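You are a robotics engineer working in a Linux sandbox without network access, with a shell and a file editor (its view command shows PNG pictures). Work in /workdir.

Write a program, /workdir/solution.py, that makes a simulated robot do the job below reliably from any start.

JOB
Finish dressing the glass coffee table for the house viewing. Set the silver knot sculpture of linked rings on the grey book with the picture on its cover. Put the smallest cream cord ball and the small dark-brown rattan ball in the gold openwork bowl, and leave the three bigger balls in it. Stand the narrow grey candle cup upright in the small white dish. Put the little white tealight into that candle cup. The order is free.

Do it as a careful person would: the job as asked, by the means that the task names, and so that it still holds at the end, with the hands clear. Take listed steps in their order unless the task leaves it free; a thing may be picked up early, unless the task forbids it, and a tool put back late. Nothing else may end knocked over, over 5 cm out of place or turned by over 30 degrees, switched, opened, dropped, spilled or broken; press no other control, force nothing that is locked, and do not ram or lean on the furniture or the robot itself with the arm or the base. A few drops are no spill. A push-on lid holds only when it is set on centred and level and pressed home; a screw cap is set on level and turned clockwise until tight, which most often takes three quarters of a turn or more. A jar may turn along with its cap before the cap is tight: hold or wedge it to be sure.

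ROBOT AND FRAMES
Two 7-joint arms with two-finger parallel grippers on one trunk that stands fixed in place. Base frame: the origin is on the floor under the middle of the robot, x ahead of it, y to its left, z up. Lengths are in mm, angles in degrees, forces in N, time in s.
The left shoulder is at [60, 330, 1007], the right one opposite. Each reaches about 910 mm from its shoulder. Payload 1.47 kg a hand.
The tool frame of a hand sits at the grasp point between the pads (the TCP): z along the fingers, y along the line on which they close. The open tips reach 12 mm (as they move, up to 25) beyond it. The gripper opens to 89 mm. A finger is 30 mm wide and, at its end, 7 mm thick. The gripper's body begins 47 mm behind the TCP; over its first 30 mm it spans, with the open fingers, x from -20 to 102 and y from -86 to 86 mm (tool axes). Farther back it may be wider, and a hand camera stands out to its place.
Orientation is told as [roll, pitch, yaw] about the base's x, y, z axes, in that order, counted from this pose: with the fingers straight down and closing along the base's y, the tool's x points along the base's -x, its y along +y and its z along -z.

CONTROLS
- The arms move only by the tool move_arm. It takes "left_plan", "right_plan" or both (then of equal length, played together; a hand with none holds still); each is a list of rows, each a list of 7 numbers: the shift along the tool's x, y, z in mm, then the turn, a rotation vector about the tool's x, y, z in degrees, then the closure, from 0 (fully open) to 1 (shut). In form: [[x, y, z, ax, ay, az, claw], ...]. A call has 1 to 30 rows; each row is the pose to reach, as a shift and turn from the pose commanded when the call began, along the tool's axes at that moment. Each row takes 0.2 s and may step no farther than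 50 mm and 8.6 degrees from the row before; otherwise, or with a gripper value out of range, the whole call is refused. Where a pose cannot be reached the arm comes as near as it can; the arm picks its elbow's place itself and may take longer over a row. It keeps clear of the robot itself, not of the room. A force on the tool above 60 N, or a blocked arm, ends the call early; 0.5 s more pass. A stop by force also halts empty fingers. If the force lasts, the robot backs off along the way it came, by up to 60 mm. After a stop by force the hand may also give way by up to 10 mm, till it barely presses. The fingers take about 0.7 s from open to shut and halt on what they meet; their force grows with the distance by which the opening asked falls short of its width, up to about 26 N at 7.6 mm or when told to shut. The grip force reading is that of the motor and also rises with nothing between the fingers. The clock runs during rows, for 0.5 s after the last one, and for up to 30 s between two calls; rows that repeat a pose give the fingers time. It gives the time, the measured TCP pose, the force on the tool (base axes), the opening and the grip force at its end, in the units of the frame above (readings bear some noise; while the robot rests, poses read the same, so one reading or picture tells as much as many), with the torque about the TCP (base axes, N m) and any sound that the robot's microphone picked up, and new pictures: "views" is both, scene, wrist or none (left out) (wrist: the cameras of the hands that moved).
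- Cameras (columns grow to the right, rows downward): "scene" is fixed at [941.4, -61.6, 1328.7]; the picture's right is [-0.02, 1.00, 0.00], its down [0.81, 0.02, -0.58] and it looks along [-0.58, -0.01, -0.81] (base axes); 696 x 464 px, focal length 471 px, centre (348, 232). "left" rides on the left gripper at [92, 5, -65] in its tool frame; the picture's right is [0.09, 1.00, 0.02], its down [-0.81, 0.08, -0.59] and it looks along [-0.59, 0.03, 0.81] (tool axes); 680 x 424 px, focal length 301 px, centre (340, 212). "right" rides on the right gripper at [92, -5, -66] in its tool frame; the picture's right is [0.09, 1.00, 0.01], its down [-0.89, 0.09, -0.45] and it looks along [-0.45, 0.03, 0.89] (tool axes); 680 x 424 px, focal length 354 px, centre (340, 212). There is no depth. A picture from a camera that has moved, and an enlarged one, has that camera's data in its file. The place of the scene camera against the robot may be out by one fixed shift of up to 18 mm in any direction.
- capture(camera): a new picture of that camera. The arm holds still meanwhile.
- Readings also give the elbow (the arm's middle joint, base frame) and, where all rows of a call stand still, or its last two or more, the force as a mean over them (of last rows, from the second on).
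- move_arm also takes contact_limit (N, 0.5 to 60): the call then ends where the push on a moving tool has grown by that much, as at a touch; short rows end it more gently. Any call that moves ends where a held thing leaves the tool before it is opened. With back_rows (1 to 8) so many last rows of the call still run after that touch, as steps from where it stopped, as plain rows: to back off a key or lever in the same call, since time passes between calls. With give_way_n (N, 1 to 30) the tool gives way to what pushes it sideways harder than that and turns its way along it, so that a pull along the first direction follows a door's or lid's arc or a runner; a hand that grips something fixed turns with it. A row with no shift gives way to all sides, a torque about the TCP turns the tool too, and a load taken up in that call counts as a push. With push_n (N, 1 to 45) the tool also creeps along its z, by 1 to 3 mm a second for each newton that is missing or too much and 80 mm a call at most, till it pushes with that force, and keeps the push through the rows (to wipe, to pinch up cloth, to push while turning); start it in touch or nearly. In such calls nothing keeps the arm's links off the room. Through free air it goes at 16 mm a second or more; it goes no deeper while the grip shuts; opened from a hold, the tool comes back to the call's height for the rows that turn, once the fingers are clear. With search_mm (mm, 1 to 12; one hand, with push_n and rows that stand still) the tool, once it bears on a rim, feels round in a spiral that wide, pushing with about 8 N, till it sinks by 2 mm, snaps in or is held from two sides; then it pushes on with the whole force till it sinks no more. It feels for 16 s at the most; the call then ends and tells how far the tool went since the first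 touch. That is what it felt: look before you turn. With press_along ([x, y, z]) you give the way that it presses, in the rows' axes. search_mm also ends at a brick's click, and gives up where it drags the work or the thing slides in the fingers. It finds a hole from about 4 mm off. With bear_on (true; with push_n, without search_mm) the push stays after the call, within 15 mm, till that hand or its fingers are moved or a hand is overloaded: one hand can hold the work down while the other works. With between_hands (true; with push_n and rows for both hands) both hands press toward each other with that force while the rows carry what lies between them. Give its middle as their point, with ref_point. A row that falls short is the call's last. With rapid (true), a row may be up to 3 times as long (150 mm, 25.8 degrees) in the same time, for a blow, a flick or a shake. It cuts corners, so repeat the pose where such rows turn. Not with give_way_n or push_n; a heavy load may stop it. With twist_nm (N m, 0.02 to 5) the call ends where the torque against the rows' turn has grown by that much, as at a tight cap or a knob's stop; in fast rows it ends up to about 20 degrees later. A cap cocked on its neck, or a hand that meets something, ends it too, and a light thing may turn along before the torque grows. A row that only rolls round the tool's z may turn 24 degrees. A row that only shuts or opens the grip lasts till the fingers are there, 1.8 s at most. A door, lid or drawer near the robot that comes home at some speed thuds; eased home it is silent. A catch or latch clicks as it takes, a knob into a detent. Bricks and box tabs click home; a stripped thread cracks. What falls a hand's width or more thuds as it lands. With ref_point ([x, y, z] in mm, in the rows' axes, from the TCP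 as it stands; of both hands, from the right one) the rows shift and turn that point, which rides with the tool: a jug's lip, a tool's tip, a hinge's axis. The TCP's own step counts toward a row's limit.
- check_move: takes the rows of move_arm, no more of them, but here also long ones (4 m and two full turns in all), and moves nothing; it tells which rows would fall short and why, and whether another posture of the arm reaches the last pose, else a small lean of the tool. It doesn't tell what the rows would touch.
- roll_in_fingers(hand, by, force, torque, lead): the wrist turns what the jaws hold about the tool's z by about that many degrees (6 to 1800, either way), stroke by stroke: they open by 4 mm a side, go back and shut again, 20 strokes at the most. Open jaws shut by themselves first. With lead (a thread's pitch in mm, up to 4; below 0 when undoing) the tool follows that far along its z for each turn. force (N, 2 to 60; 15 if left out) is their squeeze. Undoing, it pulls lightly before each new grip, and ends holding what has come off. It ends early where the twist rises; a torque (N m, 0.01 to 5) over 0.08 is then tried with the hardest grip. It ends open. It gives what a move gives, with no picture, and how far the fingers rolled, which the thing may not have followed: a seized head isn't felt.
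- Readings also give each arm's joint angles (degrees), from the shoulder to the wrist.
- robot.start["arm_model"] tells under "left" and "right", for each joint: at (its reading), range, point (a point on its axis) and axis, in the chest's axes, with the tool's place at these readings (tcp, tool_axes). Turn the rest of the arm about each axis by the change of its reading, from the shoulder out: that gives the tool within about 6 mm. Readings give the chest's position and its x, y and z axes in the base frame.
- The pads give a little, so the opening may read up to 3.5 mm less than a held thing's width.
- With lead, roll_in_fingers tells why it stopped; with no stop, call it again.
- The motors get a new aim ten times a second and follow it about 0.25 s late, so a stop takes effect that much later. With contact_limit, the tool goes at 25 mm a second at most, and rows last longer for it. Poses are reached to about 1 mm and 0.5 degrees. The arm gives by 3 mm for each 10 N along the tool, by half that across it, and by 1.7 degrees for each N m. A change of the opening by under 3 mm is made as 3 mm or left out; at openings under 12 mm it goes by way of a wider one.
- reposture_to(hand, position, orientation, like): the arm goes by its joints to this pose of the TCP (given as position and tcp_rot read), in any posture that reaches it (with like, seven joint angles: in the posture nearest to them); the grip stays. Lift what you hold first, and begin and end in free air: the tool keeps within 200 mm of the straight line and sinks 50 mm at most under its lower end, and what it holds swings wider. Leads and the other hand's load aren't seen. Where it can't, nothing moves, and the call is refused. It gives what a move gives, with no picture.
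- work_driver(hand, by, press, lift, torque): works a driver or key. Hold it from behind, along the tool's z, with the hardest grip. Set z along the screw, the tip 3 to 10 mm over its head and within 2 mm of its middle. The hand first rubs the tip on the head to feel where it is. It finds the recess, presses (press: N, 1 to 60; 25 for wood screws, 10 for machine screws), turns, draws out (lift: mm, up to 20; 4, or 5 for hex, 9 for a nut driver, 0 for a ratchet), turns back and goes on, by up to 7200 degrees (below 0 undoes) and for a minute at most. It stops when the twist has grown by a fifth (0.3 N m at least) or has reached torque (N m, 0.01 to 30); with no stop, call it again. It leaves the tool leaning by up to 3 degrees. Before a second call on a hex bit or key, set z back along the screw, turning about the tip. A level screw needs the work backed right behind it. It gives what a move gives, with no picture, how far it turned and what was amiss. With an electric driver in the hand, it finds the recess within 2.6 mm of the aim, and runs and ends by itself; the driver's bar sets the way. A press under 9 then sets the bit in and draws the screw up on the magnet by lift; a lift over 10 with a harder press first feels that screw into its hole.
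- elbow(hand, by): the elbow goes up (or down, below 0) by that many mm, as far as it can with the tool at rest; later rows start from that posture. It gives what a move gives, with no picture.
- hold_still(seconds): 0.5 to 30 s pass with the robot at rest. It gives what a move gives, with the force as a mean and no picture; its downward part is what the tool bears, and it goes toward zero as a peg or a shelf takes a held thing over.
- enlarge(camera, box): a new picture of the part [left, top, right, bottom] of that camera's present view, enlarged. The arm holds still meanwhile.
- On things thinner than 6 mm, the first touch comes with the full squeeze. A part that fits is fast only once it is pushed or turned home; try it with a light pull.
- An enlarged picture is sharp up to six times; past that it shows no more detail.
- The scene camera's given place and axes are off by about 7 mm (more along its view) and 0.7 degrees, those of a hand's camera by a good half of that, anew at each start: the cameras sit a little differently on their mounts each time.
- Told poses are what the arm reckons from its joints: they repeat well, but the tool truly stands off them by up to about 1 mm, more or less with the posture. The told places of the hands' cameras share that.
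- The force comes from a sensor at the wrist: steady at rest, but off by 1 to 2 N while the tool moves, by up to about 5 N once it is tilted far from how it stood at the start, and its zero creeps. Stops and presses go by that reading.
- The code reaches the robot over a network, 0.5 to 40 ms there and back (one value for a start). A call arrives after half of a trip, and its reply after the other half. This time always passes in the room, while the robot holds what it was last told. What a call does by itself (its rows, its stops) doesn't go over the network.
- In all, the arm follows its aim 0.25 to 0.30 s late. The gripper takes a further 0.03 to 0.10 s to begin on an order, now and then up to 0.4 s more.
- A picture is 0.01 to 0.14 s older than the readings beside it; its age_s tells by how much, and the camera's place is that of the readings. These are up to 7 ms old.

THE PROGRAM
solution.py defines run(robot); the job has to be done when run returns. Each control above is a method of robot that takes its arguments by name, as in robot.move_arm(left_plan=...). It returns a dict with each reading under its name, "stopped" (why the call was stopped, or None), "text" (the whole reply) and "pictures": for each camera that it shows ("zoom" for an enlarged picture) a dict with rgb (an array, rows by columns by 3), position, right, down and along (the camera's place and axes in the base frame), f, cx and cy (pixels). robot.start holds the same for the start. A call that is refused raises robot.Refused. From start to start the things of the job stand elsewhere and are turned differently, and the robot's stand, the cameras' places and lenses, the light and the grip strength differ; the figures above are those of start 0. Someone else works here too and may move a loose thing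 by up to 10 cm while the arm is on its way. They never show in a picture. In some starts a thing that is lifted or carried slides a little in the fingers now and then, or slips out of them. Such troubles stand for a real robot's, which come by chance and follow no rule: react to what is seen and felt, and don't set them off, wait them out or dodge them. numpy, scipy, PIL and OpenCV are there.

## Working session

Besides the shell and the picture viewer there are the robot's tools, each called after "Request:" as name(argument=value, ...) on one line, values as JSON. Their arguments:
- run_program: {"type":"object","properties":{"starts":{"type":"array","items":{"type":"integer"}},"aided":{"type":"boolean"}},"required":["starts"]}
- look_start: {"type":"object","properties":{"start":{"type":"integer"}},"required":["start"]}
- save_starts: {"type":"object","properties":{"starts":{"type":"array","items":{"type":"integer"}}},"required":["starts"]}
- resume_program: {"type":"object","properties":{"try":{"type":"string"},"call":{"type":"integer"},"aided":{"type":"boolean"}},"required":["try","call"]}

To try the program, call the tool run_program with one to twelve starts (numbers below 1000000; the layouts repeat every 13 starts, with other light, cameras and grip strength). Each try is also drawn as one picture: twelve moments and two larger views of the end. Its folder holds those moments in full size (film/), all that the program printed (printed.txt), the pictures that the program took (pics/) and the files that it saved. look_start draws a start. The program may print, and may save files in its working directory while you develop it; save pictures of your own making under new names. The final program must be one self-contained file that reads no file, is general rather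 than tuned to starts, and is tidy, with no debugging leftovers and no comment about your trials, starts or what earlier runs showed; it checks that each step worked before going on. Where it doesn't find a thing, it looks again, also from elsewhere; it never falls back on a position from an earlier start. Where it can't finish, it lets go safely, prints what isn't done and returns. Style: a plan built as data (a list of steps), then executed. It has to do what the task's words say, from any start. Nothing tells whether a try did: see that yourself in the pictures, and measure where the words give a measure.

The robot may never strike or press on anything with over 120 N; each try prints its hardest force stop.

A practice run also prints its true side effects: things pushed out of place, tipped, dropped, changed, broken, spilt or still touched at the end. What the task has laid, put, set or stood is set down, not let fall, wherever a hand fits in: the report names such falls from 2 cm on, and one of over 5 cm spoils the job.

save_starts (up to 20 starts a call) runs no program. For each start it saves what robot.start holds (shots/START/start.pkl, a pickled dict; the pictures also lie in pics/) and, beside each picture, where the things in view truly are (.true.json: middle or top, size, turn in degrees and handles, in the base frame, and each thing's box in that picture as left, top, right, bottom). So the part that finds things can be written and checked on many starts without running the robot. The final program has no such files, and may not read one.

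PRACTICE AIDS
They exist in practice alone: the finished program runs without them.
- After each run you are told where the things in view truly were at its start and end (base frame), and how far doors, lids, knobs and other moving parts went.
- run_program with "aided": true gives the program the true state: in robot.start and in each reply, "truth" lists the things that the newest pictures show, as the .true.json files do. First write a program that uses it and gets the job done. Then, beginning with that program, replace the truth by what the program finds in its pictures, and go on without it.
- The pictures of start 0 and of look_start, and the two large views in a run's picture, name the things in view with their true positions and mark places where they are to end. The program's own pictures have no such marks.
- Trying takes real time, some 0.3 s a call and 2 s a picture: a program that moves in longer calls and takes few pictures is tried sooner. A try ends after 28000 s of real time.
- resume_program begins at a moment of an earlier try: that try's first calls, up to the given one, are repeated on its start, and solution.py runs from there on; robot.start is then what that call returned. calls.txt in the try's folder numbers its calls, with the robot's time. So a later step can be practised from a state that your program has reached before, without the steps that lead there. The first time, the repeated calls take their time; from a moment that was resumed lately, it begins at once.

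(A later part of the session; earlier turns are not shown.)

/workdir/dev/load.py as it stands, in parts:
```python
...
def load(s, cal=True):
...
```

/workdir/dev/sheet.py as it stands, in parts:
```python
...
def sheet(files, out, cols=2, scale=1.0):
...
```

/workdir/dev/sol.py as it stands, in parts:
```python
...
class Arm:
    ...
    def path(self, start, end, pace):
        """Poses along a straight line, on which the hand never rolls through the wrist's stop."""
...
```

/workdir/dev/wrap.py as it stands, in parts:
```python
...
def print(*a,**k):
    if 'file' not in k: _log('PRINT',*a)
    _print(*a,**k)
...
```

```bash
cd /workdir && cat src/00_head.py src/40_arm.py src/60_plan.py
```

```text
"""Dress the glass coffee table: knot on the book, small balls in the bowl, cup in the dish, tealight in the cup.

Things are found by matching the outlines of simple shape models against the edges in the hand
cameras' pictures. Lengths are in mm, angles in degrees, all in the base frame.
"""
import copy
import itertools
from dataclasses import dataclass, field, replace
from typing import Callable, NamedTuple

import cv2
import numpy as np
from scipy import ndimage
from scipy.optimize import least_squares
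from scipy.spatial.transform import Rotation

HANDS = ("left", "right")
SIDE = {"left": 1.0, "right": -1.0}
UP = np.array([0.0, 0.0, 1.0])
FINGERS_DOWN = np.diag([-1.0, 1.0, -1.0])
FULL_OPENING = 89.0
CHEST_FRONT = 168.0
PARKED = np.array([400.0, 480.0, 760.0])
ALOFT = 680.0  # from this height on a hand may swing freely


# ---------------------------------------------------------------- geometry

def unit(v):
    return v / np.maximum(np.linalg.norm(v, axis=-1, keepdims=True), 1e-9)


def turn(axes, angles):
    return Rotation.from_euler(axes, angles, degrees=True).as_matrix()


def heading(v):
    return np.degrees(np.arctan2(v[..., 1], v[..., 0]))


def direction(yaw):
    return np.array([np.cos(np.radians(yaw)), np.sin(np.radians(yaw)), 0.0])


def wrapped(angle):
    return (angle + 180.0) % 360.0 - 180.0


def flat_distance(a, b):
    return float(np.hypot(a[0] - b[0], a[1] - b[1]))


def tip_reach(opening):
    """How far the fingertips stand beyond the TCP: they swing on 55 mm links."""
    return float(np.sqrt(55.0 ** 2 - (opening / 2 - 9.5) ** 2) - 30.2)


def mirrored(blocks):
    """The points of each block of x, y and z values, on both sides of the tool."""
    return [np.array(list(itertools.product(*block))) * [1, side, 1] for block in blocks for side in (1, -1)]


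def finger_blocks(opening):
    tip, pad = tip_reach(opening), opening / 2
    return mirrored([((-15, 0, 15), (pad, pad + 7), (tip - 12, tip)),
                     ((-15, 0, 15), (pad, pad + 13), (tip - 45, tip - 14)),
                     ((-12, 12), (pad, pad + 42), (-75, tip - 45)),
                     ((-20, 20), (0, 50), (-75, -47))])


def hand_points(opening):
    """Points all over the fingers, the camera and the body of a hand, in the tool's frame."""
    return np.concatenate(finger_blocks(opening) + mirrored([((50, 80, 105), (8, 25), (-47,)),
                                                             ((-60,), (18,), (-85, -120)),
                                                             ((-35, 110), (45,), (-80, -140))]))


# ---------------------------------------------------------------- arms

class Setback(Exception):
    """Something did not go as planned, so the step has to start over."""


class Pose(NamedTuple):
    """Place and axes of the tool; also a stack of them."""
    position: np.ndarray
    axes: np.ndarray

    def shifted(self, by):
        return Pose(self.position + by, self.axes)

    def at_height(self, height):
        return self.shifted((height - self.position[2]) * UP)

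    def row_to(self, other):
        """The shift and the turn to another pose, along the tool's axes."""
        rotation = Rotation.from_matrix(self.axes.T @ other.axes)
        return [*(other.position - self.position) @ self.axes, *rotation.as_rotvec(degrees=True)]


def hand_axes(angles):
    """Fingers down with the camera toward a bearing, then leaning out toward it, then leaning sideways."""
    return turn("ZYX", np.add(angles, [180, 0, 0])) @ FINGERS_DOWN


class Arm:
    """One arm with its gripper and its camera."""

    def __init__(self, robot, hand):
        self.robot, self.hand, self.reading = robot, hand, robot.start
        self.shoulder = np.array([60.0, 330.0 * SIDE[hand], 1007.0])
        self.mount = np.zeros(6)
        self.claw = 0.0
        self.load = None       # the thing in the fingers, as it stood when it was gripped
        self.grip_view = None  # the picture taken then

    @property
    def pose(self):
        return Pose(np.array(self.reading[f"{self.hand}_position"], float),
                    turn("xyz", self.reading[f"{self.hand}_tcp_rot"]) @ FINGERS_DOWN)

    @property
    def opening(self):
        return self.reading[f"{self.hand}_width"]

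    @property
    def held(self):
        return self.load and self.load.carried(self.grip_view.pose, self.pose)

    @property
    def is_gripping(self):
        return self.opening > max(FULL_OPENING * (1 - self.claw) + 0.8, 8)

    @property
    def fell_short(self):
        return any("out of reach" in name for name in self.reading)

    def azimuth(self, position):
        return heading(position - self.shoulder)

    def spin(self, pose):
        """How far the hand is rolled from its natural posture, in which the camera is on the far side."""
        return wrapped(heading(pose.axes[..., 0]) - self.azimuth(pose.position))

    def spare_reach(self, pose):
        """By how much the wrist stays within the stretch of the arm and ahead of the robot's body."""
        fingers = pose.axes[..., 2]
        flange = pose.position - 247.0 * fingers
        wrist = flange + 76.0 * unit(np.cross(np.cross(flange - self.shoulder, fingers), fingers))
        stretch = np.linalg.norm(wrist - self.shoulder, axis=-1)
        return np.min([648.0 - stretch, wrist[..., 0] - 198.0, flange[..., 0] - 210.0], axis=0)

    def natural(self, position, spin=0.0, lean=0.0):
        """A pose told from the natural posture; a hand that holds something keeps it level instead of leaning."""
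        bearing = self.azimuth(position) + spin
        if self.load:
            return Pose(position, turn("z", bearing - heading(self.pose.axes[:, 0])) @ self.pose.axes)
        return Pose(position, hand_axes([bearing, lean, 0.0]))

    def path(self, start, end, pace):
        """Poses along a straight line, on which the hand never rolls through the wrist's stop."""
        first, last = (np.array([self.azimuth(pose.position) + self.spin(pose),
                                 *Rotation.from_matrix(pose.axes @ FINGERS_DOWN).as_euler("ZYX", degrees=True)[1:]])
                       for pose in (start, end))
        count = int(max(np.linalg.norm(end.position - start.position) / pace, np.linalg.norm(last - first) / 6.5)) + 1
        return [Pose(start.position + part * (end.position - start.position), hand_axes(first + part * (last - first)))
                for part in np.arange(1, count + 1) / count]

    def play(self, rows, **options):
        plan = [[*map(float, row), self.claw] for row in rows]
        self.reading = self.robot.move_arm(**{f"{self.hand}_plan": plan}, **options)

    def follow(self, waypoints, pace, **options):
        """Go through the waypoints at so many mm a row, as far as the arm can; tells what stopped it, if anything."""
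        poses = [pose for leg in zip([self.pose, *waypoints], waypoints) for pose in self.path(*leg, pace)]
        for first in range(0, len(poses), 24):
            self.play([self.pose.row_to(pose) for pose in poses[first:first + 24]], **options)
            if self.reading["stopped"] or self.fell_short:
                break
        return self.reading["stopped"]

    def go(self, *waypoints, pace=45.0, slack=4.0, **options):
        """Follow the waypoints, with no stop on the way, to within the slack of the last."""
        stopped = self.follow(waypoints, pace, **options)
        if stopped:
            raise Setback(f"the {self.hand} arm was stopped ({stopped})")
        if self.fell_short and np.linalg.norm(self.pose.position - waypoints[-1].position) > slack:
            raise Setback(f"the {self.hand} arm fell short")

    def feel_toward(self, pose, pace, force):
        """Go toward the pose until something pushes back with that force; tells whether it did."""
        return "force" in (self.follow([pose], pace, contact_limit=force) or "")

    def set_opening(self, opening):
        self.claw = float(np.clip(1 - opening / FULL_OPENING, 0, 1))
        self.play(np.zeros((2, 6)))

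    def squeeze(self, width):
        """Shut step by step until the thing resists firmly, so that a soft one is held but not crushed."""
        for opening in np.arange(0.7 * width, 0.3 * width, -4.0):
            self.set_opening(opening)
            if self.opening > opening + 3:
                break

    def wait(self, seconds):
        self.reading = self.robot.hold_still(seconds=seconds)

    def look(self):
        self.wait(0.5)
        picture = self.robot.capture(camera=self.hand)["pictures"][self.hand]
        return View(picture, self.hand, self.pose, self.opening, self.mount)

    def park(self):
        """Out to the side and back into the natural posture, from which straight moves let the joints drift."""
        position, axes = self.natural(PARKED * [1, SIDE[self.hand], 1])
        if np.linalg.norm(position - self.pose.position) > 5:
            self.follow([self.pose.at_height(max(self.pose.position[2], ALOFT))], 25)
            self.reading = self.robot.reposture_to(
                hand=self.hand, position=position.tolist(),
                orientation=Rotation.from_matrix(axes @ FINGERS_DOWN).as_euler("xyz", degrees=True).tolist(),
                like=[float(-SIDE[self.hand] * self.azimuth(position)), 50, 0, 100, 0, 40, 0])


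# ---------------------------------------------------------------- choosing grips and ways to set things down

MARGIN = 2.0  # the least gap between the hand and anything that it is not to touch
BEARINGS = range(0, 360, 10)
ANY_WAY_UP = hand_axes(list(itertools.product(BEARINGS, range(-20, 31, 10), range(-20, 21, 10))))


class Hold(NamedTuple):
    """A way to hold a thing: the hand's pose or poses that give it, and how much against it there is."""
    pose: Pose
    width: float
    cost: float = 0.0
    good: bool = True    # else the thing is better fetched nearer and gripped anew
    play: float = 22.0   # how much wider than the thing the fingers open

    @property
    def opening(self):
        return min(self.width + self.play, FULL_OPENING)


class Goal(NamedTuple):
    """Places at which a thing may be set down, each with a cost, and the yaws that it may have there."""
    places: np.ndarray
    costs: np.ndarray = np.zeros(1)
    yaws: tuple = tuple(BEARINGS)


def ball_holds(ball):
    """In the middle of the pads; nearer their tips where the ball lies too far off for that."""
    for beyond, cost in ((5, 0), (9, 1), (13, 4), (18, 10), (22, 20), (26, 40)):
        yield Hold(Pose(ball.place - beyond * ANY_WAY_UP[..., 2], ANY_WAY_UP), 2 * ball.radius, cost, beyond < 15)


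def cup_holds(cup):
    for lean in range(-10, 36, 5):
        axes = cup.axes @ hand_axes([(bearing, lean, 0) for bearing in BEARINGS])
        for beyond, cost in ((0, 0), (10, 4)):
            yield Hold(Pose(cup.point(60 * UP) - beyond * axes[..., 2], axes), 2 * cup.radius, cost)


def tealight_holds(tealight):
    """With its foot left free, so that it hangs into the cup's mouth, which is too narrow for the fingers."""
    width = 2 * tealight.radius
    for lean in range(-10, 36, 5):
        axes = tealight.axes @ hand_axes([(bearing, lean, 0) for bearing in BEARINGS])
        tips = tealight.point(max(4.0, 2.5 + 15 * abs(np.sin(np.radians(lean)))) * UP)
        yield Hold(Pose(tips - tip_reach(width) * axes[..., 2], axes), width, (lean / 8) ** 2, good=lean == 0)


def knot_holds(knot):
    """By the top of the middle ring, under which it hangs level; the pads lie along that ring's slant."""
    for bearing, slant in ((110, -10), (290, 10)):
        for lean in (-10, 0, 10):
            axes = knot.axes @ hand_axes([(bearing, lean, slant)])
            top = knot.point(np.array([14.0, 3.5, 62.7]))
            yield Hold(Pose(top - 6 * axes[..., 2], axes), 2 * KNOT_TUBE * knot.scale[0], abs(lean) / 5, play=8)


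def among_the_balls(room, ball):
    """The low places of the bowl, where the ball has no way to fall."""
    places = room.nesting(ball, grid(room[BOWL].place, 130, 4))
    places = places[np.argsort(places[:, 2])[:40]]
    return Goal(places, (places[:, 2] - places[0, 2]) / 2)


def middle_of_dish(room, cup):
    return Goal(room[DISH].point(DISH_FLOOR * UP)[None])


def mouth_of_cup(room, tealight):
    heights = np.arange(-8.0, 8.0)
    return Goal(room[CUP].point(CUP.top * UP) + heights[:, None] * UP, 3 * (heights - heights[0]))


def middle_of_book(room, knot):
    book = room[BOOK]
    return Goal(book.place[None], yaws=tuple(book.yaw + half + off for half in (0, 180) for off in range(-30, 31, 10)))


def handiest(arm, poses, costs, opening, obstacles, table, margin=MARGIN):
    """Cost and pose of the best of the hand's poses; the cost is infinite if none is within reach and clear."""
    spare, spin = arm.spare_reach(poses), np.abs(arm.spin(poses))
    lean = np.degrees(np.arccos(np.clip(-poses.axes[:, 2, 2], -1, 1)))
    costs = costs + (lean / 18) ** 2 + (spin / 70) ** 2 + np.maximum(15 - spare, 0) / 6
    rows = np.flatnonzero((spare > 1) & (spin < 130))
    best = np.inf, None
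    for part in np.array_split(rows[np.argsort(costs[rows])], len(rows) // 300 + 1):
        if not len(part) or costs[part[0]] >= best[0]:
            break
        points = poses.position[part, None] + hand_points(opening) @ poses.axes[part].transpose(0, 2, 1)
        nearby = [thing for thing in obstacles if thing.gap(poses.position[part]).min() < 180]
        play = np.min([thing.distance(points).min(1) for thing in nearby] + [np.full(len(part), 12.0)], axis=0)
        clear = (play > margin) & (points[..., 2].min(1) > table + margin - 1) & (points[..., 0].min(1) > CHEST_FRONT)
        total = np.where(clear, costs[part] + (12 - play) ** 2 / 20, np.inf)
        if total.min() < best[0]:
            row = part[total.argmin()]
            best = total.min(), Pose(poses.position[row], poses.axes[row])
    return best


def best_set_down(arm, room, thing, hold, goal, margin=MARGIN):
    """Cost and pose of the hand in which it best lets go of the thing at the goal."""
    if thing.kind in SMALL_BALLS:
        axes = ANY_WAY_UP
    else:
        axes = turn("z", np.array(goal.yaws)[:, None]) @ thing.axes.T @ hold.pose.axes
    offsets = axes @ ((thing.place - hold.pose.position) @ hold.pose.axes)
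    poses = Pose((goal.places[:, None] - offsets).reshape(-1, 3), np.tile(axes, (len(goal.places), 1, 1)))
    costs, opening = np.repeat(goal.costs, len(axes)), min(hold.width + 10, hold.opening)
    return handiest(arm, poses, costs, opening, room.others(thing.kind), room.table, margin)


def possible_holds(arm, room, thing, holds):
    for hold in holds(thing):
        cost, pose = handiest(arm, hold.pose, hold.cost, hold.opening, room.others(thing.kind), room.table)
        if pose:
            yield hold._replace(pose=pose, cost=cost)


def best_move(arms, room, thing, holds, goal, fussy):
    """The arm and the hold with which the thing is best brought to the goal in one go, or None."""
    options = [(arm, hold) for arm in arms for hold in possible_holds(arm, room, thing, holds)
               if hold.good or not fussy]
    least, best = np.inf, None
    for arm, hold in sorted(options, key=lambda option: option[1].cost):
        if hold.cost < least:
            cost = hold.cost + best_set_down(arm, room, thing, hold, goal)[0]
            if cost < least:
                least, best = cost, (arm, hold)
    return best
```

```bash
cd /workdir && cat src/50_room.py; cat dev/wrap.py; cat dev/build.sh
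```

```text
# ---------------------------------------------------------------- what stands where

SURVEYED = (BOOK, UNDER_BOOK, BOWL, DISH, CUP, KNOT, TEALIGHT, RATTAN_BALL, CORD_BALL)
CARRIED = (CUP, KNOT, TEALIGHT, RATTAN_BALL, CORD_BALL)
AREA_MIDDLE, AREA_REACH = np.array([500.0, 0.0, 0.0]), (340, 620)


class Room:
    """The table's height and the things on it, as last seen."""

    def __init__(self):
        self.table = None
        self.things = {}
        self.footholds = []

    def __getitem__(self, kind):
        if kind not in self.things:
            raise Setback(f"the {kind.name} is not to be seen")
        return self.things[kind]

    def note(self, thing):
        self.things[thing.kind] = thing

    def others(self, kind):
        return [thing for thing in self.things.values() if thing.kind is not kind]

    def resting(self, thing, places):
        """Those of the places outside the bowl where the thing could be, each at the height it would have there."""
        ground, free = np.full(len(places), self.table), np.ones(len(places), bool)
        for other in self.others(thing.kind):
            gap = other.gap(places)
            if other.kind in (BOOK, UNDER_BOOK):
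                ground[gap < 0] = np.maximum(ground[gap < 0], other.top)
            elif other.kind is DISH:
                ground[gap < -10] = other.bottom + DISH_FLOOR
            elif other.kind is BOWL:
                free &= gap > -60
            elif other.kind.half[1] > 0.95 * thing.kind.half[1]:
                free &= gap > 5
        rise = np.where(np.abs(ground - thing.bottom) > 4, ground - thing.bottom, 0)
        return np.column_stack([places[:, :2], thing.place[2] + rise])[free]

    def nesting(self, ball, places):
        """Those of the places inside the bowl, each at the height where a ball let down meets the bowl or a ball."""
        bowl = self[BOWL]
        places = places[bowl.gap(places) < -45]
        spokes = (bowl.gap(places) + bowl.radius) / bowl.scale[0]
        heights = bowl.bottom + bowl.scale[2] * np.interp(spokes, *bowl_lining(ball.radius / bowl.scale[0]))
        for other in self.others(ball.kind):
            if other.kind.lumps:
                centres, radius = other.kind.lumps
                for centre in other.point(centres):
                    rise = (radius * other.scale[0] + ball.radius) ** 2 - ((places - centre)[:, :2] ** 2).sum(1)
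                    heights[rise > 0] = np.maximum(heights[rise > 0], centre[2] + np.sqrt(rise[rise > 0]))
        return np.column_stack([places[:, :2], heights])[heights < bowl.top]

    def nooks(self, ball, places):
        """Where a ball could lie in the bowl, given that the other balls yield a little."""
        places = self.nesting(ball, places)
        return np.concatenate([places + rise * UP for rise in (-21, -14, -7, 0, 7)])

    def best_fit(self, like, views, places):
        """The thing at the likeliest of the places, or None. Its height and size take several views to tell."""
        kind = like.kind
        limits = freedom(height=5 * (len(views) > 1), size=5 * (len(views) > 3), yaw=8 * (len(kind.yaws) > 1))
        fits = search(views, like, places, limits)
        if kind in SMALL_BALLS:
            return likeliest_ball(views, [polish(views, fit, limits) for fit in fits + [scored(views, like)]])
        return polish(views, fits[0], limits) if fits and fits[0].score >= kind.enough else None

    def find_near(self, like, views, reach):
        places = grid(like.place, reach, like.kind.step)
        if like.kind in SMALL_BALLS and lies_in_bowl(like, self[BOWL]):
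            places = self.nooks(like, places)
        elif like.kind in CARRIED:
            places = self.resting(like, places)
        return self.best_fit(like, views, places)

    def find_anywhere(self, kind, views, cloud):
        if kind is BOOK:
            return find_book(views, cloud)
        if kind is UNDER_BOOK:
            book = self[BOOK]
            size = book.scale[:2].mean()
            return self.find_near(Thing(kind, book.place + BOOK.bottom * size * UP, scale=np.full(3, size)), views, 60)
        like = Thing(kind, AREA_MIDDLE + (self.table - kind.bottom) * UP)
        places = grid(like.place, AREA_REACH, kind.step)
        found = self.best_fit(like, views, self.resting(like, places))
        if found is None and kind in SMALL_BALLS:
            return self.best_fit(like, views, self.nooks(like, places))
        return found

    def take_stock(self, views, cloud):
        """Find everything anew in views of the whole table."""
        for kind in SURVEYED:
            known = self.things.pop(kind, None)
            found = (known and self.find_near(known, views, 15)) or self.find_anywhere(kind, views, cloud)
            if found or (known and kind not in CARRIED):
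                self.note(found or known)
            if self.table is None:
                self.table = self[BOOK].top + (BOOK.bottom + UNDER_BOOK.bottom) * self[BOOK].scale[:2].mean()
        standing = [thing for thing in self.things.values() if abs(thing.bottom - self.table) < 12]
        self.table = float(np.median([self.table] + [thing.bottom for thing in standing]))
        self.footholds += [thing.place[:2] for thing in standing]

    def way_stations(self, thing):
        """Free places, nearest first, on the grey book or between places where things have stood on the glass."""
        places = self.resting(thing, grid(thing.place, 400, 20))
        glass = cv2.convexHull(np.float32(self.footholds))
        on_glass = np.array([cv2.pointPolygonTest(glass, place[:2].tolist(), False) > 0 for place in places])
        on_book = self[BOOK].gap(places) < -thing.radius - 25
        others = self.others(thing.kind)
        places = np.concatenate([
            outside(places[on_glass], others, thing.radius + 15),
            outside(places[on_book], [other for other in others if other.top > self[BOOK].top], thing.radius + 15)])
        return places[np.argsort(np.linalg.norm(places - thing.place, axis=1))]

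    def skyline(self, thing, end):
        """The height of the tallest thing beside the straight way of a thing to a place."""
        way = np.linspace(thing.place, end, 30)
        return max([self.table] + [other.top for other in self.others(thing.kind) if other.gap(way).min() < 150])


def lies_in_bowl(ball, bowl):
    return bowl.gap(ball.place) < -40 and ball.bottom > bowl.bottom + 10


def stands_in_dish(cup, dish):
    return flat_distance(cup.place, dish.place) < 7 and cup.tilt < 6


def lies_in_cup(tealight, cup):
    return flat_distance(tealight.middle, cup.place) < 12


def sits_on_book(knot, book):
    return book.gap(knot.point(KNOT_RINGS[:, 0])).max() < -25


# ================= development wrapper (not part of the final program)
import time as _time, pickle as _pickle, traceback as _tb
np.set_printoptions(precision=1, suppress=True, linewidth=200)
_NAMES={'grey book':'grey design book','black book':'black photo book','bowl':'openwork bowl','dish':'trinket dish','candle cup':'narrow candle cup','knot':'knot sculpture','tealight':'tealight','rattan ball':'small rattan ball','cord ball':'small cotton cord ball'}
_S=dict(n=0,t=0,truth={},log=None,views=[])
def _log(*a):
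    if _S['log'] is None: _S['log']=open('log.txt','w')
    print('%3d %5.1f'%(_S['n'],_S['t']),*a,file=_S['log'],flush=True)
def _err(th):
    if th is None: return 'None'
    t=_S['truth'].get(_NAMES.get(th.kind.name)); s='%s %s s%.2f k%.3f'%(th.kind.name,th.place,th.score,th.scale[0])
    if th.tilt>0.5: s+=' tilt%.0f'%th.tilt
    if t:
        c=np.array(t.get('centre',t.get('top'))); s+=' ERR %s'%(th.middle-c)
        if th.kind.boxy: s+=' yaw %.0f'%wrapped(th.yaw-t['yaw'])
        if t.get('tilt') and th.kind not in SMALL_BALLS: s+=' truetilt %s'%t['tilt']
    return s
class _Spy:
    def __init__(s,r): s._r=r; s.start=r.start; s.Refused=r.Refused; s._note(r.start)
    def _note(s,r):
        for x in r.get('truth') or []:
            if 'centre' not in x and x['name'] in _S['truth']: continue
            old=_S['truth'].get(x['name'])
            if old and 'centre' in old and 'centre' in x and x['name']!='medium cotton cord ball' and x['name']!=_S.get('held'):
                d=np.subtract(x['centre'],old['centre'])
                if np.linalg.norm(d)>2.5: _log('      TRUTH moved',x['name'],d,'->',x['centre'],x.get('tilt'))
            _S['truth'][x['name']]=x
            if x['name']==_S.get('held') and 'centre' in x and 'left_position' in r:
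                h=_S['arm']; R=turn('xyz',r[h+'_tcp_rot'])@FINGERS_DOWN; c=np.r_[(np.array(x['centre'])-r[h+'_position'])@R,x['tilt']/2*('ball' not in x['name'])]
                if _S['inhand'] is None: _S['inhand']=c
                if np.linalg.norm(c-_S['inhand'])>2.5: _log('      TRUTH slid',x['name'],(c-_S['inhand'])[:3],'tilt',x['tilt'],'at',x['centre'],'w',r[h+'_width']); _S['inhand']=c
    def __getattr__(s,name):
        f=getattr(s._r,name)
        def call(**k):
            try: r=f(**k)
            except s.Refused as e: _log('REFUSED',name,str(e)[:200]); raise
            _S['n']+=1; _S['t']=r.get('t',_S['t']); s._note(r)
            for h in HANDS:
                if h+'_plan' in k or k.get('hand')==h:
                    if h+'_position' in r:
                        a=Arm(s._r,h); a.reading=r
                        with open('joints.txt','a') as fj: _print(_S['n'],name[:4],h[0],_ang(a,a.pose),'J',np.round(r[h+'_joint angles']).astype(int).tolist(),'E',np.round(r[h+'_elbow']).astype(int).tolist(),file=fj)
            if r.get('stopped'): _log('  stop:',r['stopped'][:110],*[(r[h+'_position'],r[h+'_contact_force']) for h in HANDS if h+'_plan' in k])
            for key in r:
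                if 'reach' in key or 'sound' in key or 'heard' in key: _log('  !!',key,str(r[key])[-200:])
            return r
        return call
def _after(cls,name,fn,before=None):
    f=getattr(cls,name)
    def g(self,*a,**k):
        t0=_time.process_time()
        if before: before(self,*a)
        r=f(self,*a,**k); fn(self,r,_time.process_time()-t0,*a); return r
    setattr(cls,name,g)
def _ang(arm,p): return '%s spin%.0f lean%s spare%.0f'%(p.position,arm.spin(p),Rotation.from_matrix(p.axes@FINGERS_DOWN).as_euler('ZYX',degrees=True)[1:].round(),arm.spare_reach(p))
_after(Room,'best_fit',lambda s,r,dt,like,views,places:_log('    fit',like.kind.name if r is None else '',len(views),'v',len(places),'p %.1fs'%dt,_err(r)))
_after(Room,'take_stock',lambda s,r,dt,*a:_log('stock %.1fs table %.1f'%(dt,s.table),_S['truth'].get('openwork bowl',{}).get('foot_top_z'),_err(s.things.get(BOOK))))
_after(Job,'choose',lambda s,r,dt,step:_log('CHOOSE %.1fs'%dt,step.thing.name,r[0].hand,_ang(r[0],r[1].pose),'cost %.1f'%r[1].cost,r[2] and r[2].places))
def _picked(s,r,dt,arm,kind,hold):
    _S['held']=_NAMES[kind.name]; _log('  picked w',arm.opening,'/%.1f'%hold.width,arm.reading[arm.hand+'_finger_force'],_err(arm.held)); _S['arm']=arm.hand; _S['inhand']=None
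_after(Job,'pick_up',_picked)
def _opening(arm,o):
    if _S.get('held') and _S['arm']==arm.hand:
        t=_S['truth'].get(_S.get('held'),{}); _log('  RELEASE',_ang(arm,arm.pose),'w',arm.opening,t.get('centre'),t.get('tilt')); _S['held']=None
_after(Arm,'set_opening',lambda *a:None,_opening)
_after(Job,'carry',lambda s,r,dt,arm,hold,step,station:_log('  rest',r.position,'station' if station else ''))
_after(Job,'confirm',lambda s,r,dt,kind,view:r or _log('  UNCONFIRMED',kind.name,'shown %.2f'%view.shown(s.room[kind])))
_vinit=View.__init__
def _vi(self,picture,hand,pose,opening,mount):
    _vinit(self,picture,hand,pose,opening,mount); self.n=_S['n']
    _S['views'].append(dict(n=_S['n'],picture={k:v for k,v in picture.items() if k!='rgb'},hand=hand,pose=tuple(pose),opening=opening,mount=mount,truth=dict(_S['truth']),held=_S.get('held')))
View.__init__=_vi
_print=print
def print(*a,**k):
    if 'file' not in k: _log('PRINT',*a)
    _print(*a,**k)
_run=run
def run(robot):
    try: _run(_Spy(robot))
    except Exception: _log(_tb.format_exc()); raise
    finally:
        _pickle.dump(_S['views'],open('views.pkl','wb'))
        _log('END cpu %.0f'%_time.process_time())
cd /workdir; cat src/*.py > dev/sol.py; cat dev/sol.py dev/wrap.py > solution.py; python -c "import solution"
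```

View /workdir/runs/044_start252/film.png

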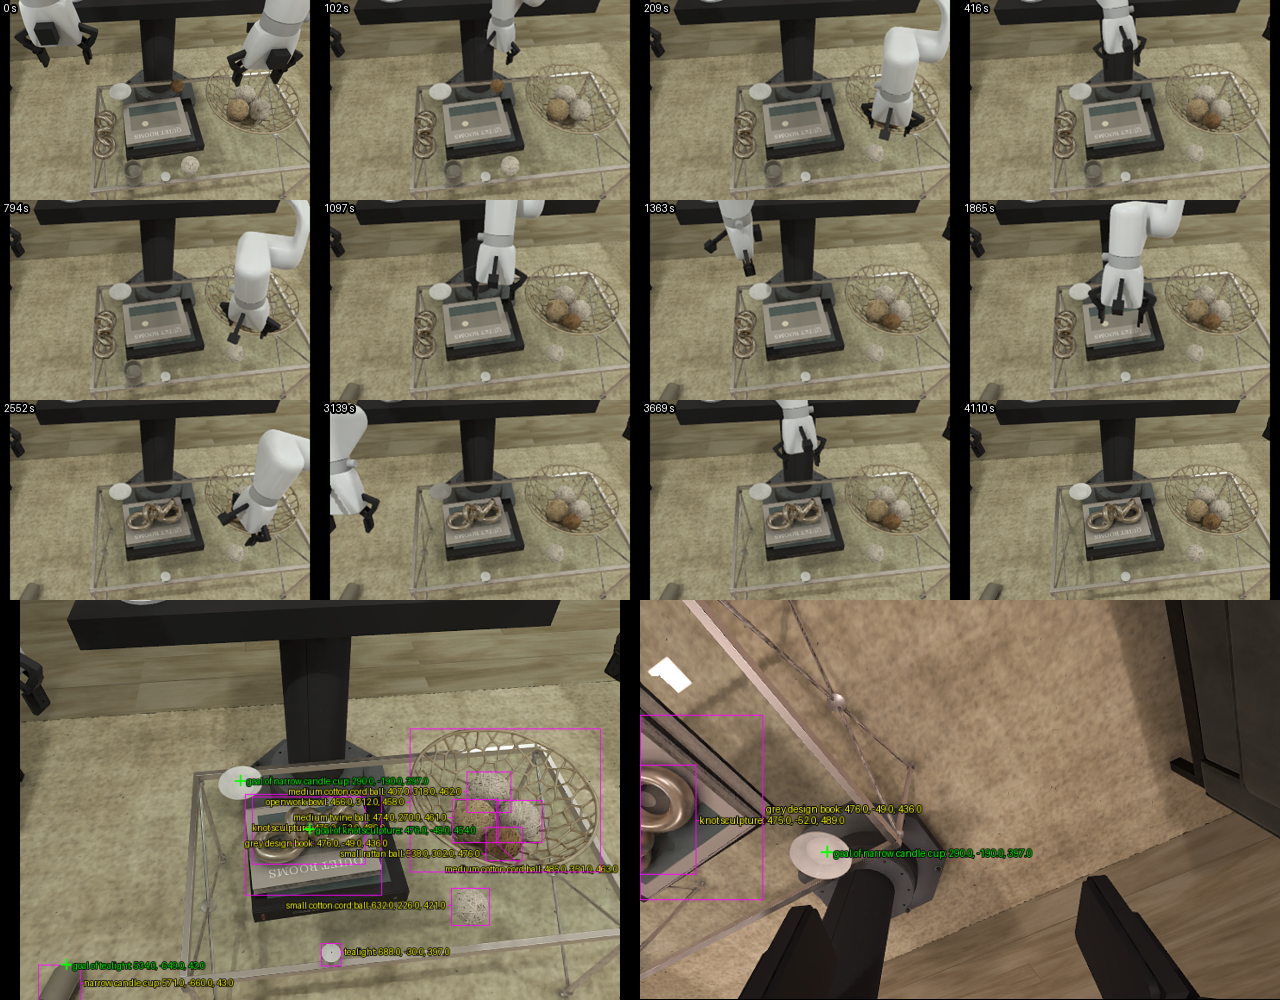

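```bash
cd /workdir && grep -n "left the tool\|held" runs/044_start252/calls.txt | head; sed -n 1,3p runs/044_start252/calls.txt | cut -c1-300; sed -n 105,185p runs/044_start252/calls.txt | cut -c1-220; ls runs/044_start252/pics | wc -l; ls runs/044_start252/pics | sed -n 40,90p | tr '\n' ' '
```

```text
1 0.8 s move_arm
2 4.4 s reposture_to
3 5.2 s move_arm
105 181.2 s capture
106 184.2 s move_arm
107 185.2 s hold_still
108 185.2 s capture
109 188.0 s move_arm
110 189.0 s hold_still
111 189.0 s capture
112 193.6 s move_arm
113 194.6 s hold_still
114 194.6 s capture
115 197.3 s move_arm
116 198.3 s hold_still
117 198.3 s capture
118 201.1 s move_arm
119 202.1 s hold_still
120 202.1 s capture
121 204.2 s move_arm
122 206.2 s reposture_to
123 209.4 s move_arm
124 210.4 s hold_still
125 210.4 s capture
126 212.6 s move_arm
127 213.6 s hold_still
128 213.6 s capture
129 214.8 s move_arm
130 215.6 s move_arm
131 218.5 s move_arm
132 219.5 s move_arm
133 221.2 s move_arm
134 222.2 s move_arm
135 224.3 s move_arm
136 225.4 s hold_still
137 225.4 s capture
138 228.3 s move_arm
139 229.3 s hold_still
140 229.3 s capture
141 232.1 s move_arm
142 233.1 s hold_still
143 233.1 s capture
144 237.8 s move_arm
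145 238.8 s hold_still
146 238.8 s capture
147 241.6 s move_arm
148 242.6 s hold_still
149 242.6 s capture
150 245.4 s move_arm
151 246.4 s hold_still
152 246.4 s capture
153 247.6 s move_arm
154 249.6 s reposture_to
155 252.2 s move_arm
156 253.2 s hold_still
157 253.2 s capture
158 254.9 s move_arm
159 255.9 s hold_still
160 255.9 s capture
161 258.3 s move_arm
162 259.3 s hold_still
163 259.3 s capture
164 262.1 s move_arm
165 263.1 s hold_still
166 263.1 s capture
167 266.4 s move_arm
168 267.4 s hold_still
169 267.4 s capture
170 271.6 s move_arm
171 272.6 s hold_still
172 272.6 s capture
173 276.2 s move_arm
174 277.2 s hold_still
175 277.2 s capture
176 278.0 s move_arm
177 280.9 s reposture_to
178 282.7 s move_arm
179 283.7 s hold_still
180 283.7 s capture
181 285.3 s move_arm
182 286.3 s hold_still
183 286.3 s capture
184 288.6 s move_arm
185 289.6 s hold_still
1596
076_left.png 082_left.json 082_left.png 094_left.json 094_left.png 097_left.json 097_left.png 1002_right.json 1002_right.png 1005_right.json 1005_right.png 1008_right.json 1008_right.png 1011_right.json 1011_right.png 1017_left.json 1017_left.png 101_left.json 101_left.png 1020_left.json 1020_left.png 1023_left.json 1023_left.png 1026_left.json 1026_left.png 1029_left.json 1029_left.png 1032_left.json 1032_left.png 1035_left.json 1035_left.png 1040_right.json 1040_right.png 1043_right.json 1043_right.png 1046_right.json 1046_right.png 1049_right.json 1049_right.png 1052_right.json 1052_right.png 1055_right.json 1055_right.png 1058_right.json 1058_right.png 1061_right.json 1061_right.png 1064_right.json 1064_right.png 1068_right.json 1068_right.png 
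```

```bash
cd /workdir && cat dev/t36.py; cat dev/sheet.py
```

```text
import sys,glob,os,cv2,json,numpy as np
sys.path.insert(0,'/workdir/dev')
from sheet import sheet
ims=[]
F=sorted(glob.glob('/workdir/runs/041_start245/pics/*.png'),key=lambda f:int(os.path.basename(f).split('_')[0]))
for f in F[-16:-3][:12]:
    im=cv2.imread(f)[...,::-1].copy(); cv2.putText(im,os.path.basename(f)[:3],(8,34),0,1.1,(255,255,0),2); ims.append(im)
    print(os.path.basename(f),json.load(open(f[:-4]+'.json'))['position'])
sheet(ims,'/workdir/dev/a.png',4,0.55)
import sys
from PIL import Image, ImageDraw
def sheet(files, out, cols=2, scale=1.0):
    ims=[Image.open(f).convert('RGB') if isinstance(f,str) else Image.fromarray(f) for f in files]
    ims=[i.resize((int(i.width*scale),int(i.height*scale)),Image.LANCZOS) for i in ims]
    w=max(i.width for i in ims); h=max(i.height for i in ims)
    rows=(len(ims)+cols-1)//cols
    S=Image.new('RGB',(w*cols,h*rows))
    for k,i in enumerate(ims):
        if isinstance(files[k],str): ImageDraw.Draw(i).text((3,3),'/'.join(files[k].split('/')[-3::2]),fill=(255,255,0))
        S.paste(i,(w*(k%cols),h*(k//cols)))
    S.save(out)
if __name__=='__main__':
    sheet(sys.argv[4:],sys.argv[1],int(sys.argv[2]),float(sys.argv[3]))
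```

```bash
cd /workdir; sed -n 44,105p runs/044_start252/calls.txt | tr '\n' ';'; cat > dev/t37.py <<'EOF'
import sys,glob,os,cv2,json,numpy as np
sys.path.insert(0,'/workdir/dev')
from sheet import sheet
run,a,b=sys.argv[1],int(sys.argv[2]),int(sys.argv[3])
ims=[]
F=sorted(glob.glob(f'/workdir/runs/{run}/pics/*.png'),key=lambda f:int(os.path.basename(f).split('_')[0]))
for f in F:
    n=int(os.path.basename(f).split('_')[0])
    if a<=n<=b:
        im=cv2.imread(f)[...,::-1].copy(); cv2.putText(im,os.path.basename(f)[:-4],(8,34),0,1.1,(255,255,0),2); ims.append(im)
        print(os.path.basename(f),json.load(open(f[:-4]+'.json'))['position'])
sheet(ims,'/workdir/dev/a.png',3,0.65)
EOF
python dev/t37.py 044_start252 94 111
```

```text
44 62.7 s hold_still;45 62.7 s capture;46 66.3 s move_arm;47 67.3 s hold_still;48 67.3 s capture;49 95.3 s move_arm;50 97.9 s reposture_to;51 101.7 s move_arm;52 102.7 s hold_still;53 102.7 s capture;54 104.9 s move_arm;55 105.9 s hold_still;56 105.9 s capture;57 107.3 s move_arm;58 108.1 s move_arm;59 111.7 s move_arm;60 113.0 s move_arm;61 114.0 s hold_still;62 114.0 s capture;63 115.9 s move_arm;64 118.0 s move_arm;65 121.6 s move_arm;66 122.6 s hold_still;67 122.6 s capture;68 126.1 s move_arm;69 127.1 s hold_still;70 130.3 s move_arm;71 131.6 s move_arm;72 132.7 s move_arm;73 134.3 s move_arm;74 135.5 s move_arm;75 138.0 s move_arm;76 139.0 s hold_still;77 139.0 s capture;78 142.1 s move_arm;79 143.1 s hold_still;80 143.1 s capture;81 145.8 s move_arm;82 146.8 s hold_still;83 146.8 s capture;84 149.5 s move_arm;85 152.1 s reposture_to;86 155.9 s move_arm;87 156.9 s hold_still;88 156.9 s capture;89 158.4 s move_arm;90 159.4 s hold_still;91 159.4 s capture;92 161.4 s move_arm;93 162.3 s move_arm;94 166.1 s move_arm;95 168.5 s move_arm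;96 169.5 s hold_still;97 169.5 s capture;98 171.8 s move_arm;99 174.5 s move_arm;100 175.5 s move_arm;101 176.5 s move_arm;102 177.9 s move_arm;103 180.2 s move_arm;104 181.2 s hold_still;105 181.2 s capture;094_left.png [573.7, 191.7, 726.6]
097_left.png [560.9, 293.6, 749.6]
101_left.png [594.3, 399.8, 726.6]
107_left.png [720.5, 33.7, 686.3]
110_left.png [721.6, 32.5, 595.2]
```

```bash
cd /workdir && python dev/t37.py 044_start252 107 135
```

```text
107_left.png [720.5, 33.7, 686.3]
110_left.png [721.6, 32.5, 595.2]
117_left.png [720.5, 32.6, 516.3]
126_left.png [610.7, 7.0, 845.5]
130_left.png [608.8, 111.0, 871.4]
133_left.png [691.3, 190.2, 846.4]
```

View /workdir/dev/a.png

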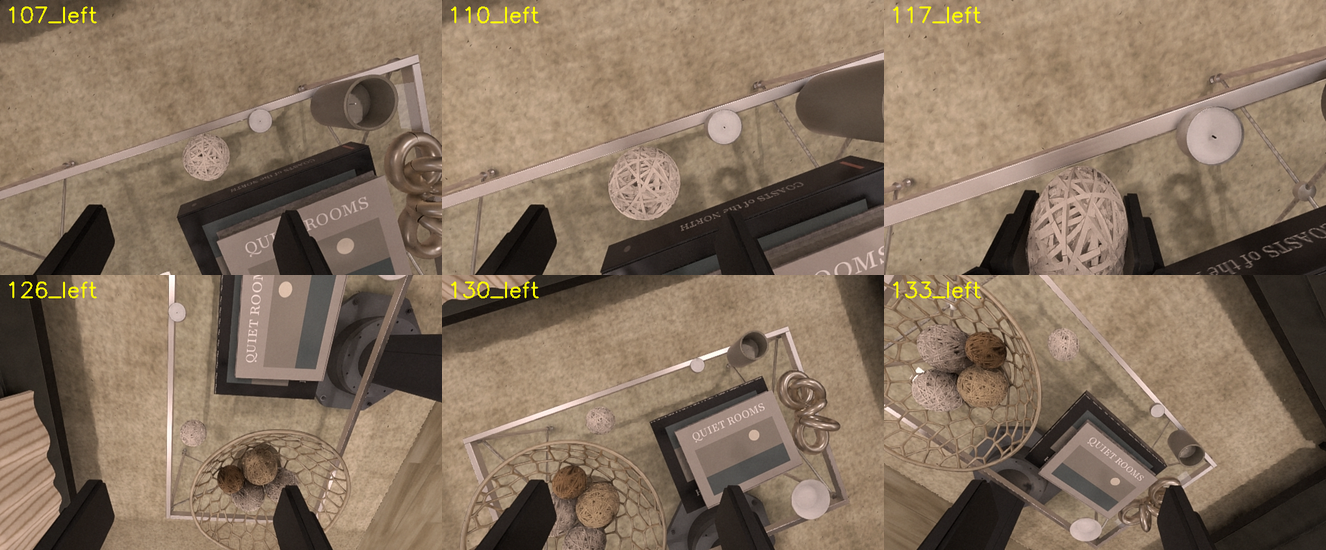

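```bash
cd /workdir && python - <<'EOF'
import glob,os,json
F=sorted(glob.glob('/workdir/runs/044_start252/pics/*.json'),key=lambda f:int(os.path.basename(f).split('_')[0]))
for f in F:
    p=json.load(open(f))['position']
    if p[2]<640: print(os.path.basename(f),p)
EOF
```

```text
068_left.json [345.2, -13.2, 564.8]
076_left.json [343.8, -11.8, 489.6]
110_left.json [721.6, 32.5, 595.2]
117_left.json [720.5, 32.6, 516.3]
152_left.json [704.6, 163.8, 566.5]
237_left.json [701.3, 145.0, 550.3]
318_left.json [699.0, 143.8, 639.6]
321_left.json [700.7, 144.8, 549.4]
403_left.json [700.7, 144.2, 548.8]
484_left.json [700.5, 144.9, 549.3]
565_left.json [700.4, 145.5, 549.7]
646_left.json [700.5, 145.3, 548.7]
660_right.json [759.7, -108.0, 596.6]
666_right.json [759.6, -107.9, 522.2]
1458_right.json [552.3, -320.9, 587.2]
1464_right.json [551.1, -323.3, 521.7]
1469_right.json [447.7, 114.1, 618.1]
1493_left.json [720.5, 169.5, 551.4]
1526_left.json [719.9, 168.7, 550.8]
1605_left.json [698.8, 144.6, 548.0]
1684_left.json [700.2, 144.6, 549.3]
1759_left.json [700.7, 145.2, 639.4]
1762_left.json [700.3, 146.0, 548.1]
1841_left.json [721.1, 169.1, 551.1]
1920_left.json [699.8, 145.6, 548.9]
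1999_left.json [719.9, 168.7, 550.3]
```

```bash
cd /workdir && python dev/t37.py 044_start252 640 682; cp dev/a.png dev/b.png; python dev/t37.py 044_start252 146 165; sh dev/build.sh; awk '$2>900 && $2<1100' runs/044_start252/calls.txt | tr '\n' ';' | cut -c1-3000
```

```text
643_left.png [699.9, 146.3, 641.6]
646_left.png [700.5, 145.3, 548.7]
657_right.png [758.9, -108.3, 668.3]
660_right.png [759.7, -108.0, 596.6]
666_right.png [759.6, -107.9, 522.2]
676_right.png [609.6, -266.2, 808.8]
679_right.png [555.9, -176.4, 830.4]
682_right.png [549.3, -71.0, 808.7]
149_left.png [704.5, 166.1, 658.2]
152_left.png [704.6, 163.8, 566.5]
162_left.png [654.9, 119.0, 670.2]
165_left.png [632.8, 219.6, 695.9]
599 902.8 s move_arm;600 903.7 s move_arm;601 905.8 s move_arm;602 906.7 s move_arm;603 908.1 s move_arm;604 910.1 s reposture_to;605 912.9 s move_arm;606 913.9 s hold_still;607 913.9 s capture;608 915.1 s move_arm;609 916.2 s hold_still;610 916.2 s capture;611 917.5 s move_arm;612 918.4 s move_arm;613 922.0 s move_arm;614 923.3 s move_arm;615 924.3 s hold_still;616 924.3 s capture;617 925.7 s move_arm;618 927.4 s move_arm;619 929.2 s move_arm;620 930.2 s move_arm;621 931.2 s move_arm;622 932.7 s move_arm;623 936.1 s move_arm;624 937.1 s hold_still;625 937.1 s capture;626 939.9 s move_arm;627 940.9 s hold_still;628 940.9 s capture;629 943.6 s move_arm;630 944.6 s hold_still;631 944.7 s capture;632 945.6 s move_arm;633 947.5 s reposture_to;634 949.4 s move_arm;635 950.4 s hold_still;636 950.4 s capture;637 952.0 s move_arm;638 953.0 s hold_still;639 953.0 s capture;640 955.4 s move_arm;641 956.4 s hold_still;642 956.4 s capture;643 959.0 s move_arm;644 960.0 s hold_still;645 960.0 s capture;646 963.4 s move_arm;647 964.4 s hold_still;648 964.4 s capture;649 967.8 s move_arm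;650 968.8 s hold_still;651 968.8 s capture;652 972.1 s move_arm;653 973.1 s hold_still;654 973.1 s capture;655 973.9 s move_arm;656 976.5 s reposture_to;657 978.0 s move_arm;658 979.0 s hold_still;659 979.0 s capture;660 980.8 s move_arm;661 981.8 s hold_still;662 981.8 s capture;663 984.2 s move_arm;664 985.2 s hold_still;665 985.2 s capture;666 988.0 s move_arm;667 989.0 s hold_still;668 989.0 s capture;669 992.4 s move_arm;670 993.4 s hold_still;671 993.4 s capture;672 997.2 s move_arm;673 998.2 s hold_still;674 998.2 s capture;675 1001.8 s move_arm;676 1002.8 s hold_still;677 1002.8 s capture;678 1012.4 s move_arm;679 1014.8 s reposture_to;680 1016.5 s move_arm;681 1017.5 s hold_still;682 1017.5 s capture;683 1019.3 s move_arm;684 1020.3 s hold_still;685 1020.3 s capture;686 1022.7 s move_arm;687 1023.7 s hold_still;688 1023.7 s capture;689 1026.5 s move_arm;690 1027.5 s hold_still;691 1027.5 s capture;692 1030.9 s move_arm;693 1031.9 s hold_still;694 1031.9 s capture;695 1035.3 s move_arm;696 1036.3 s hold_still;697 1036.3 s capture;698 1039.7 s move_arm;699 1040.7 s hold_still;700 1040.7 s capture;701 1041.5 s move_arm;702 1044.1 s reposture_to;703 1045.9 s move_arm;704 1046.9 s hold_still;705 1046.9 s capture;706 1049.3 s move_arm;707 1050.3 s hold_still;708 1050.3 s capture;709 1053.0 s move_arm;710 1054.0 s hold_still;711 1054.0 s capture;712 1057.0 s move_arm;713 1058.0 s hold_still;714 1058.0 s capture;715 1061.4 s move_arm;716 1062.4 s hold_still;717 1062.4 s capture;718 1065.8 s move_arm;719 1066.8 s hold_still;720 1066.9 s capture;721 1070.4 s move_arm;722 1071.4 s hold_still;723 1071.4 s capture;724 1081.4 s move_arm;725 1084.0 s reposture_to;726 1085.8 s move_arm;727 1086.8 s hold_still;728 1086.8 s capture;729 1089.2 s move_arm;730 1090.2 s hold_still;731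 1090.2 s capture;732 1092.7 s move_arm;733 1093.7 s hold_still;734 1093.7 s capture;735 1096.7 s move_arm;7
```

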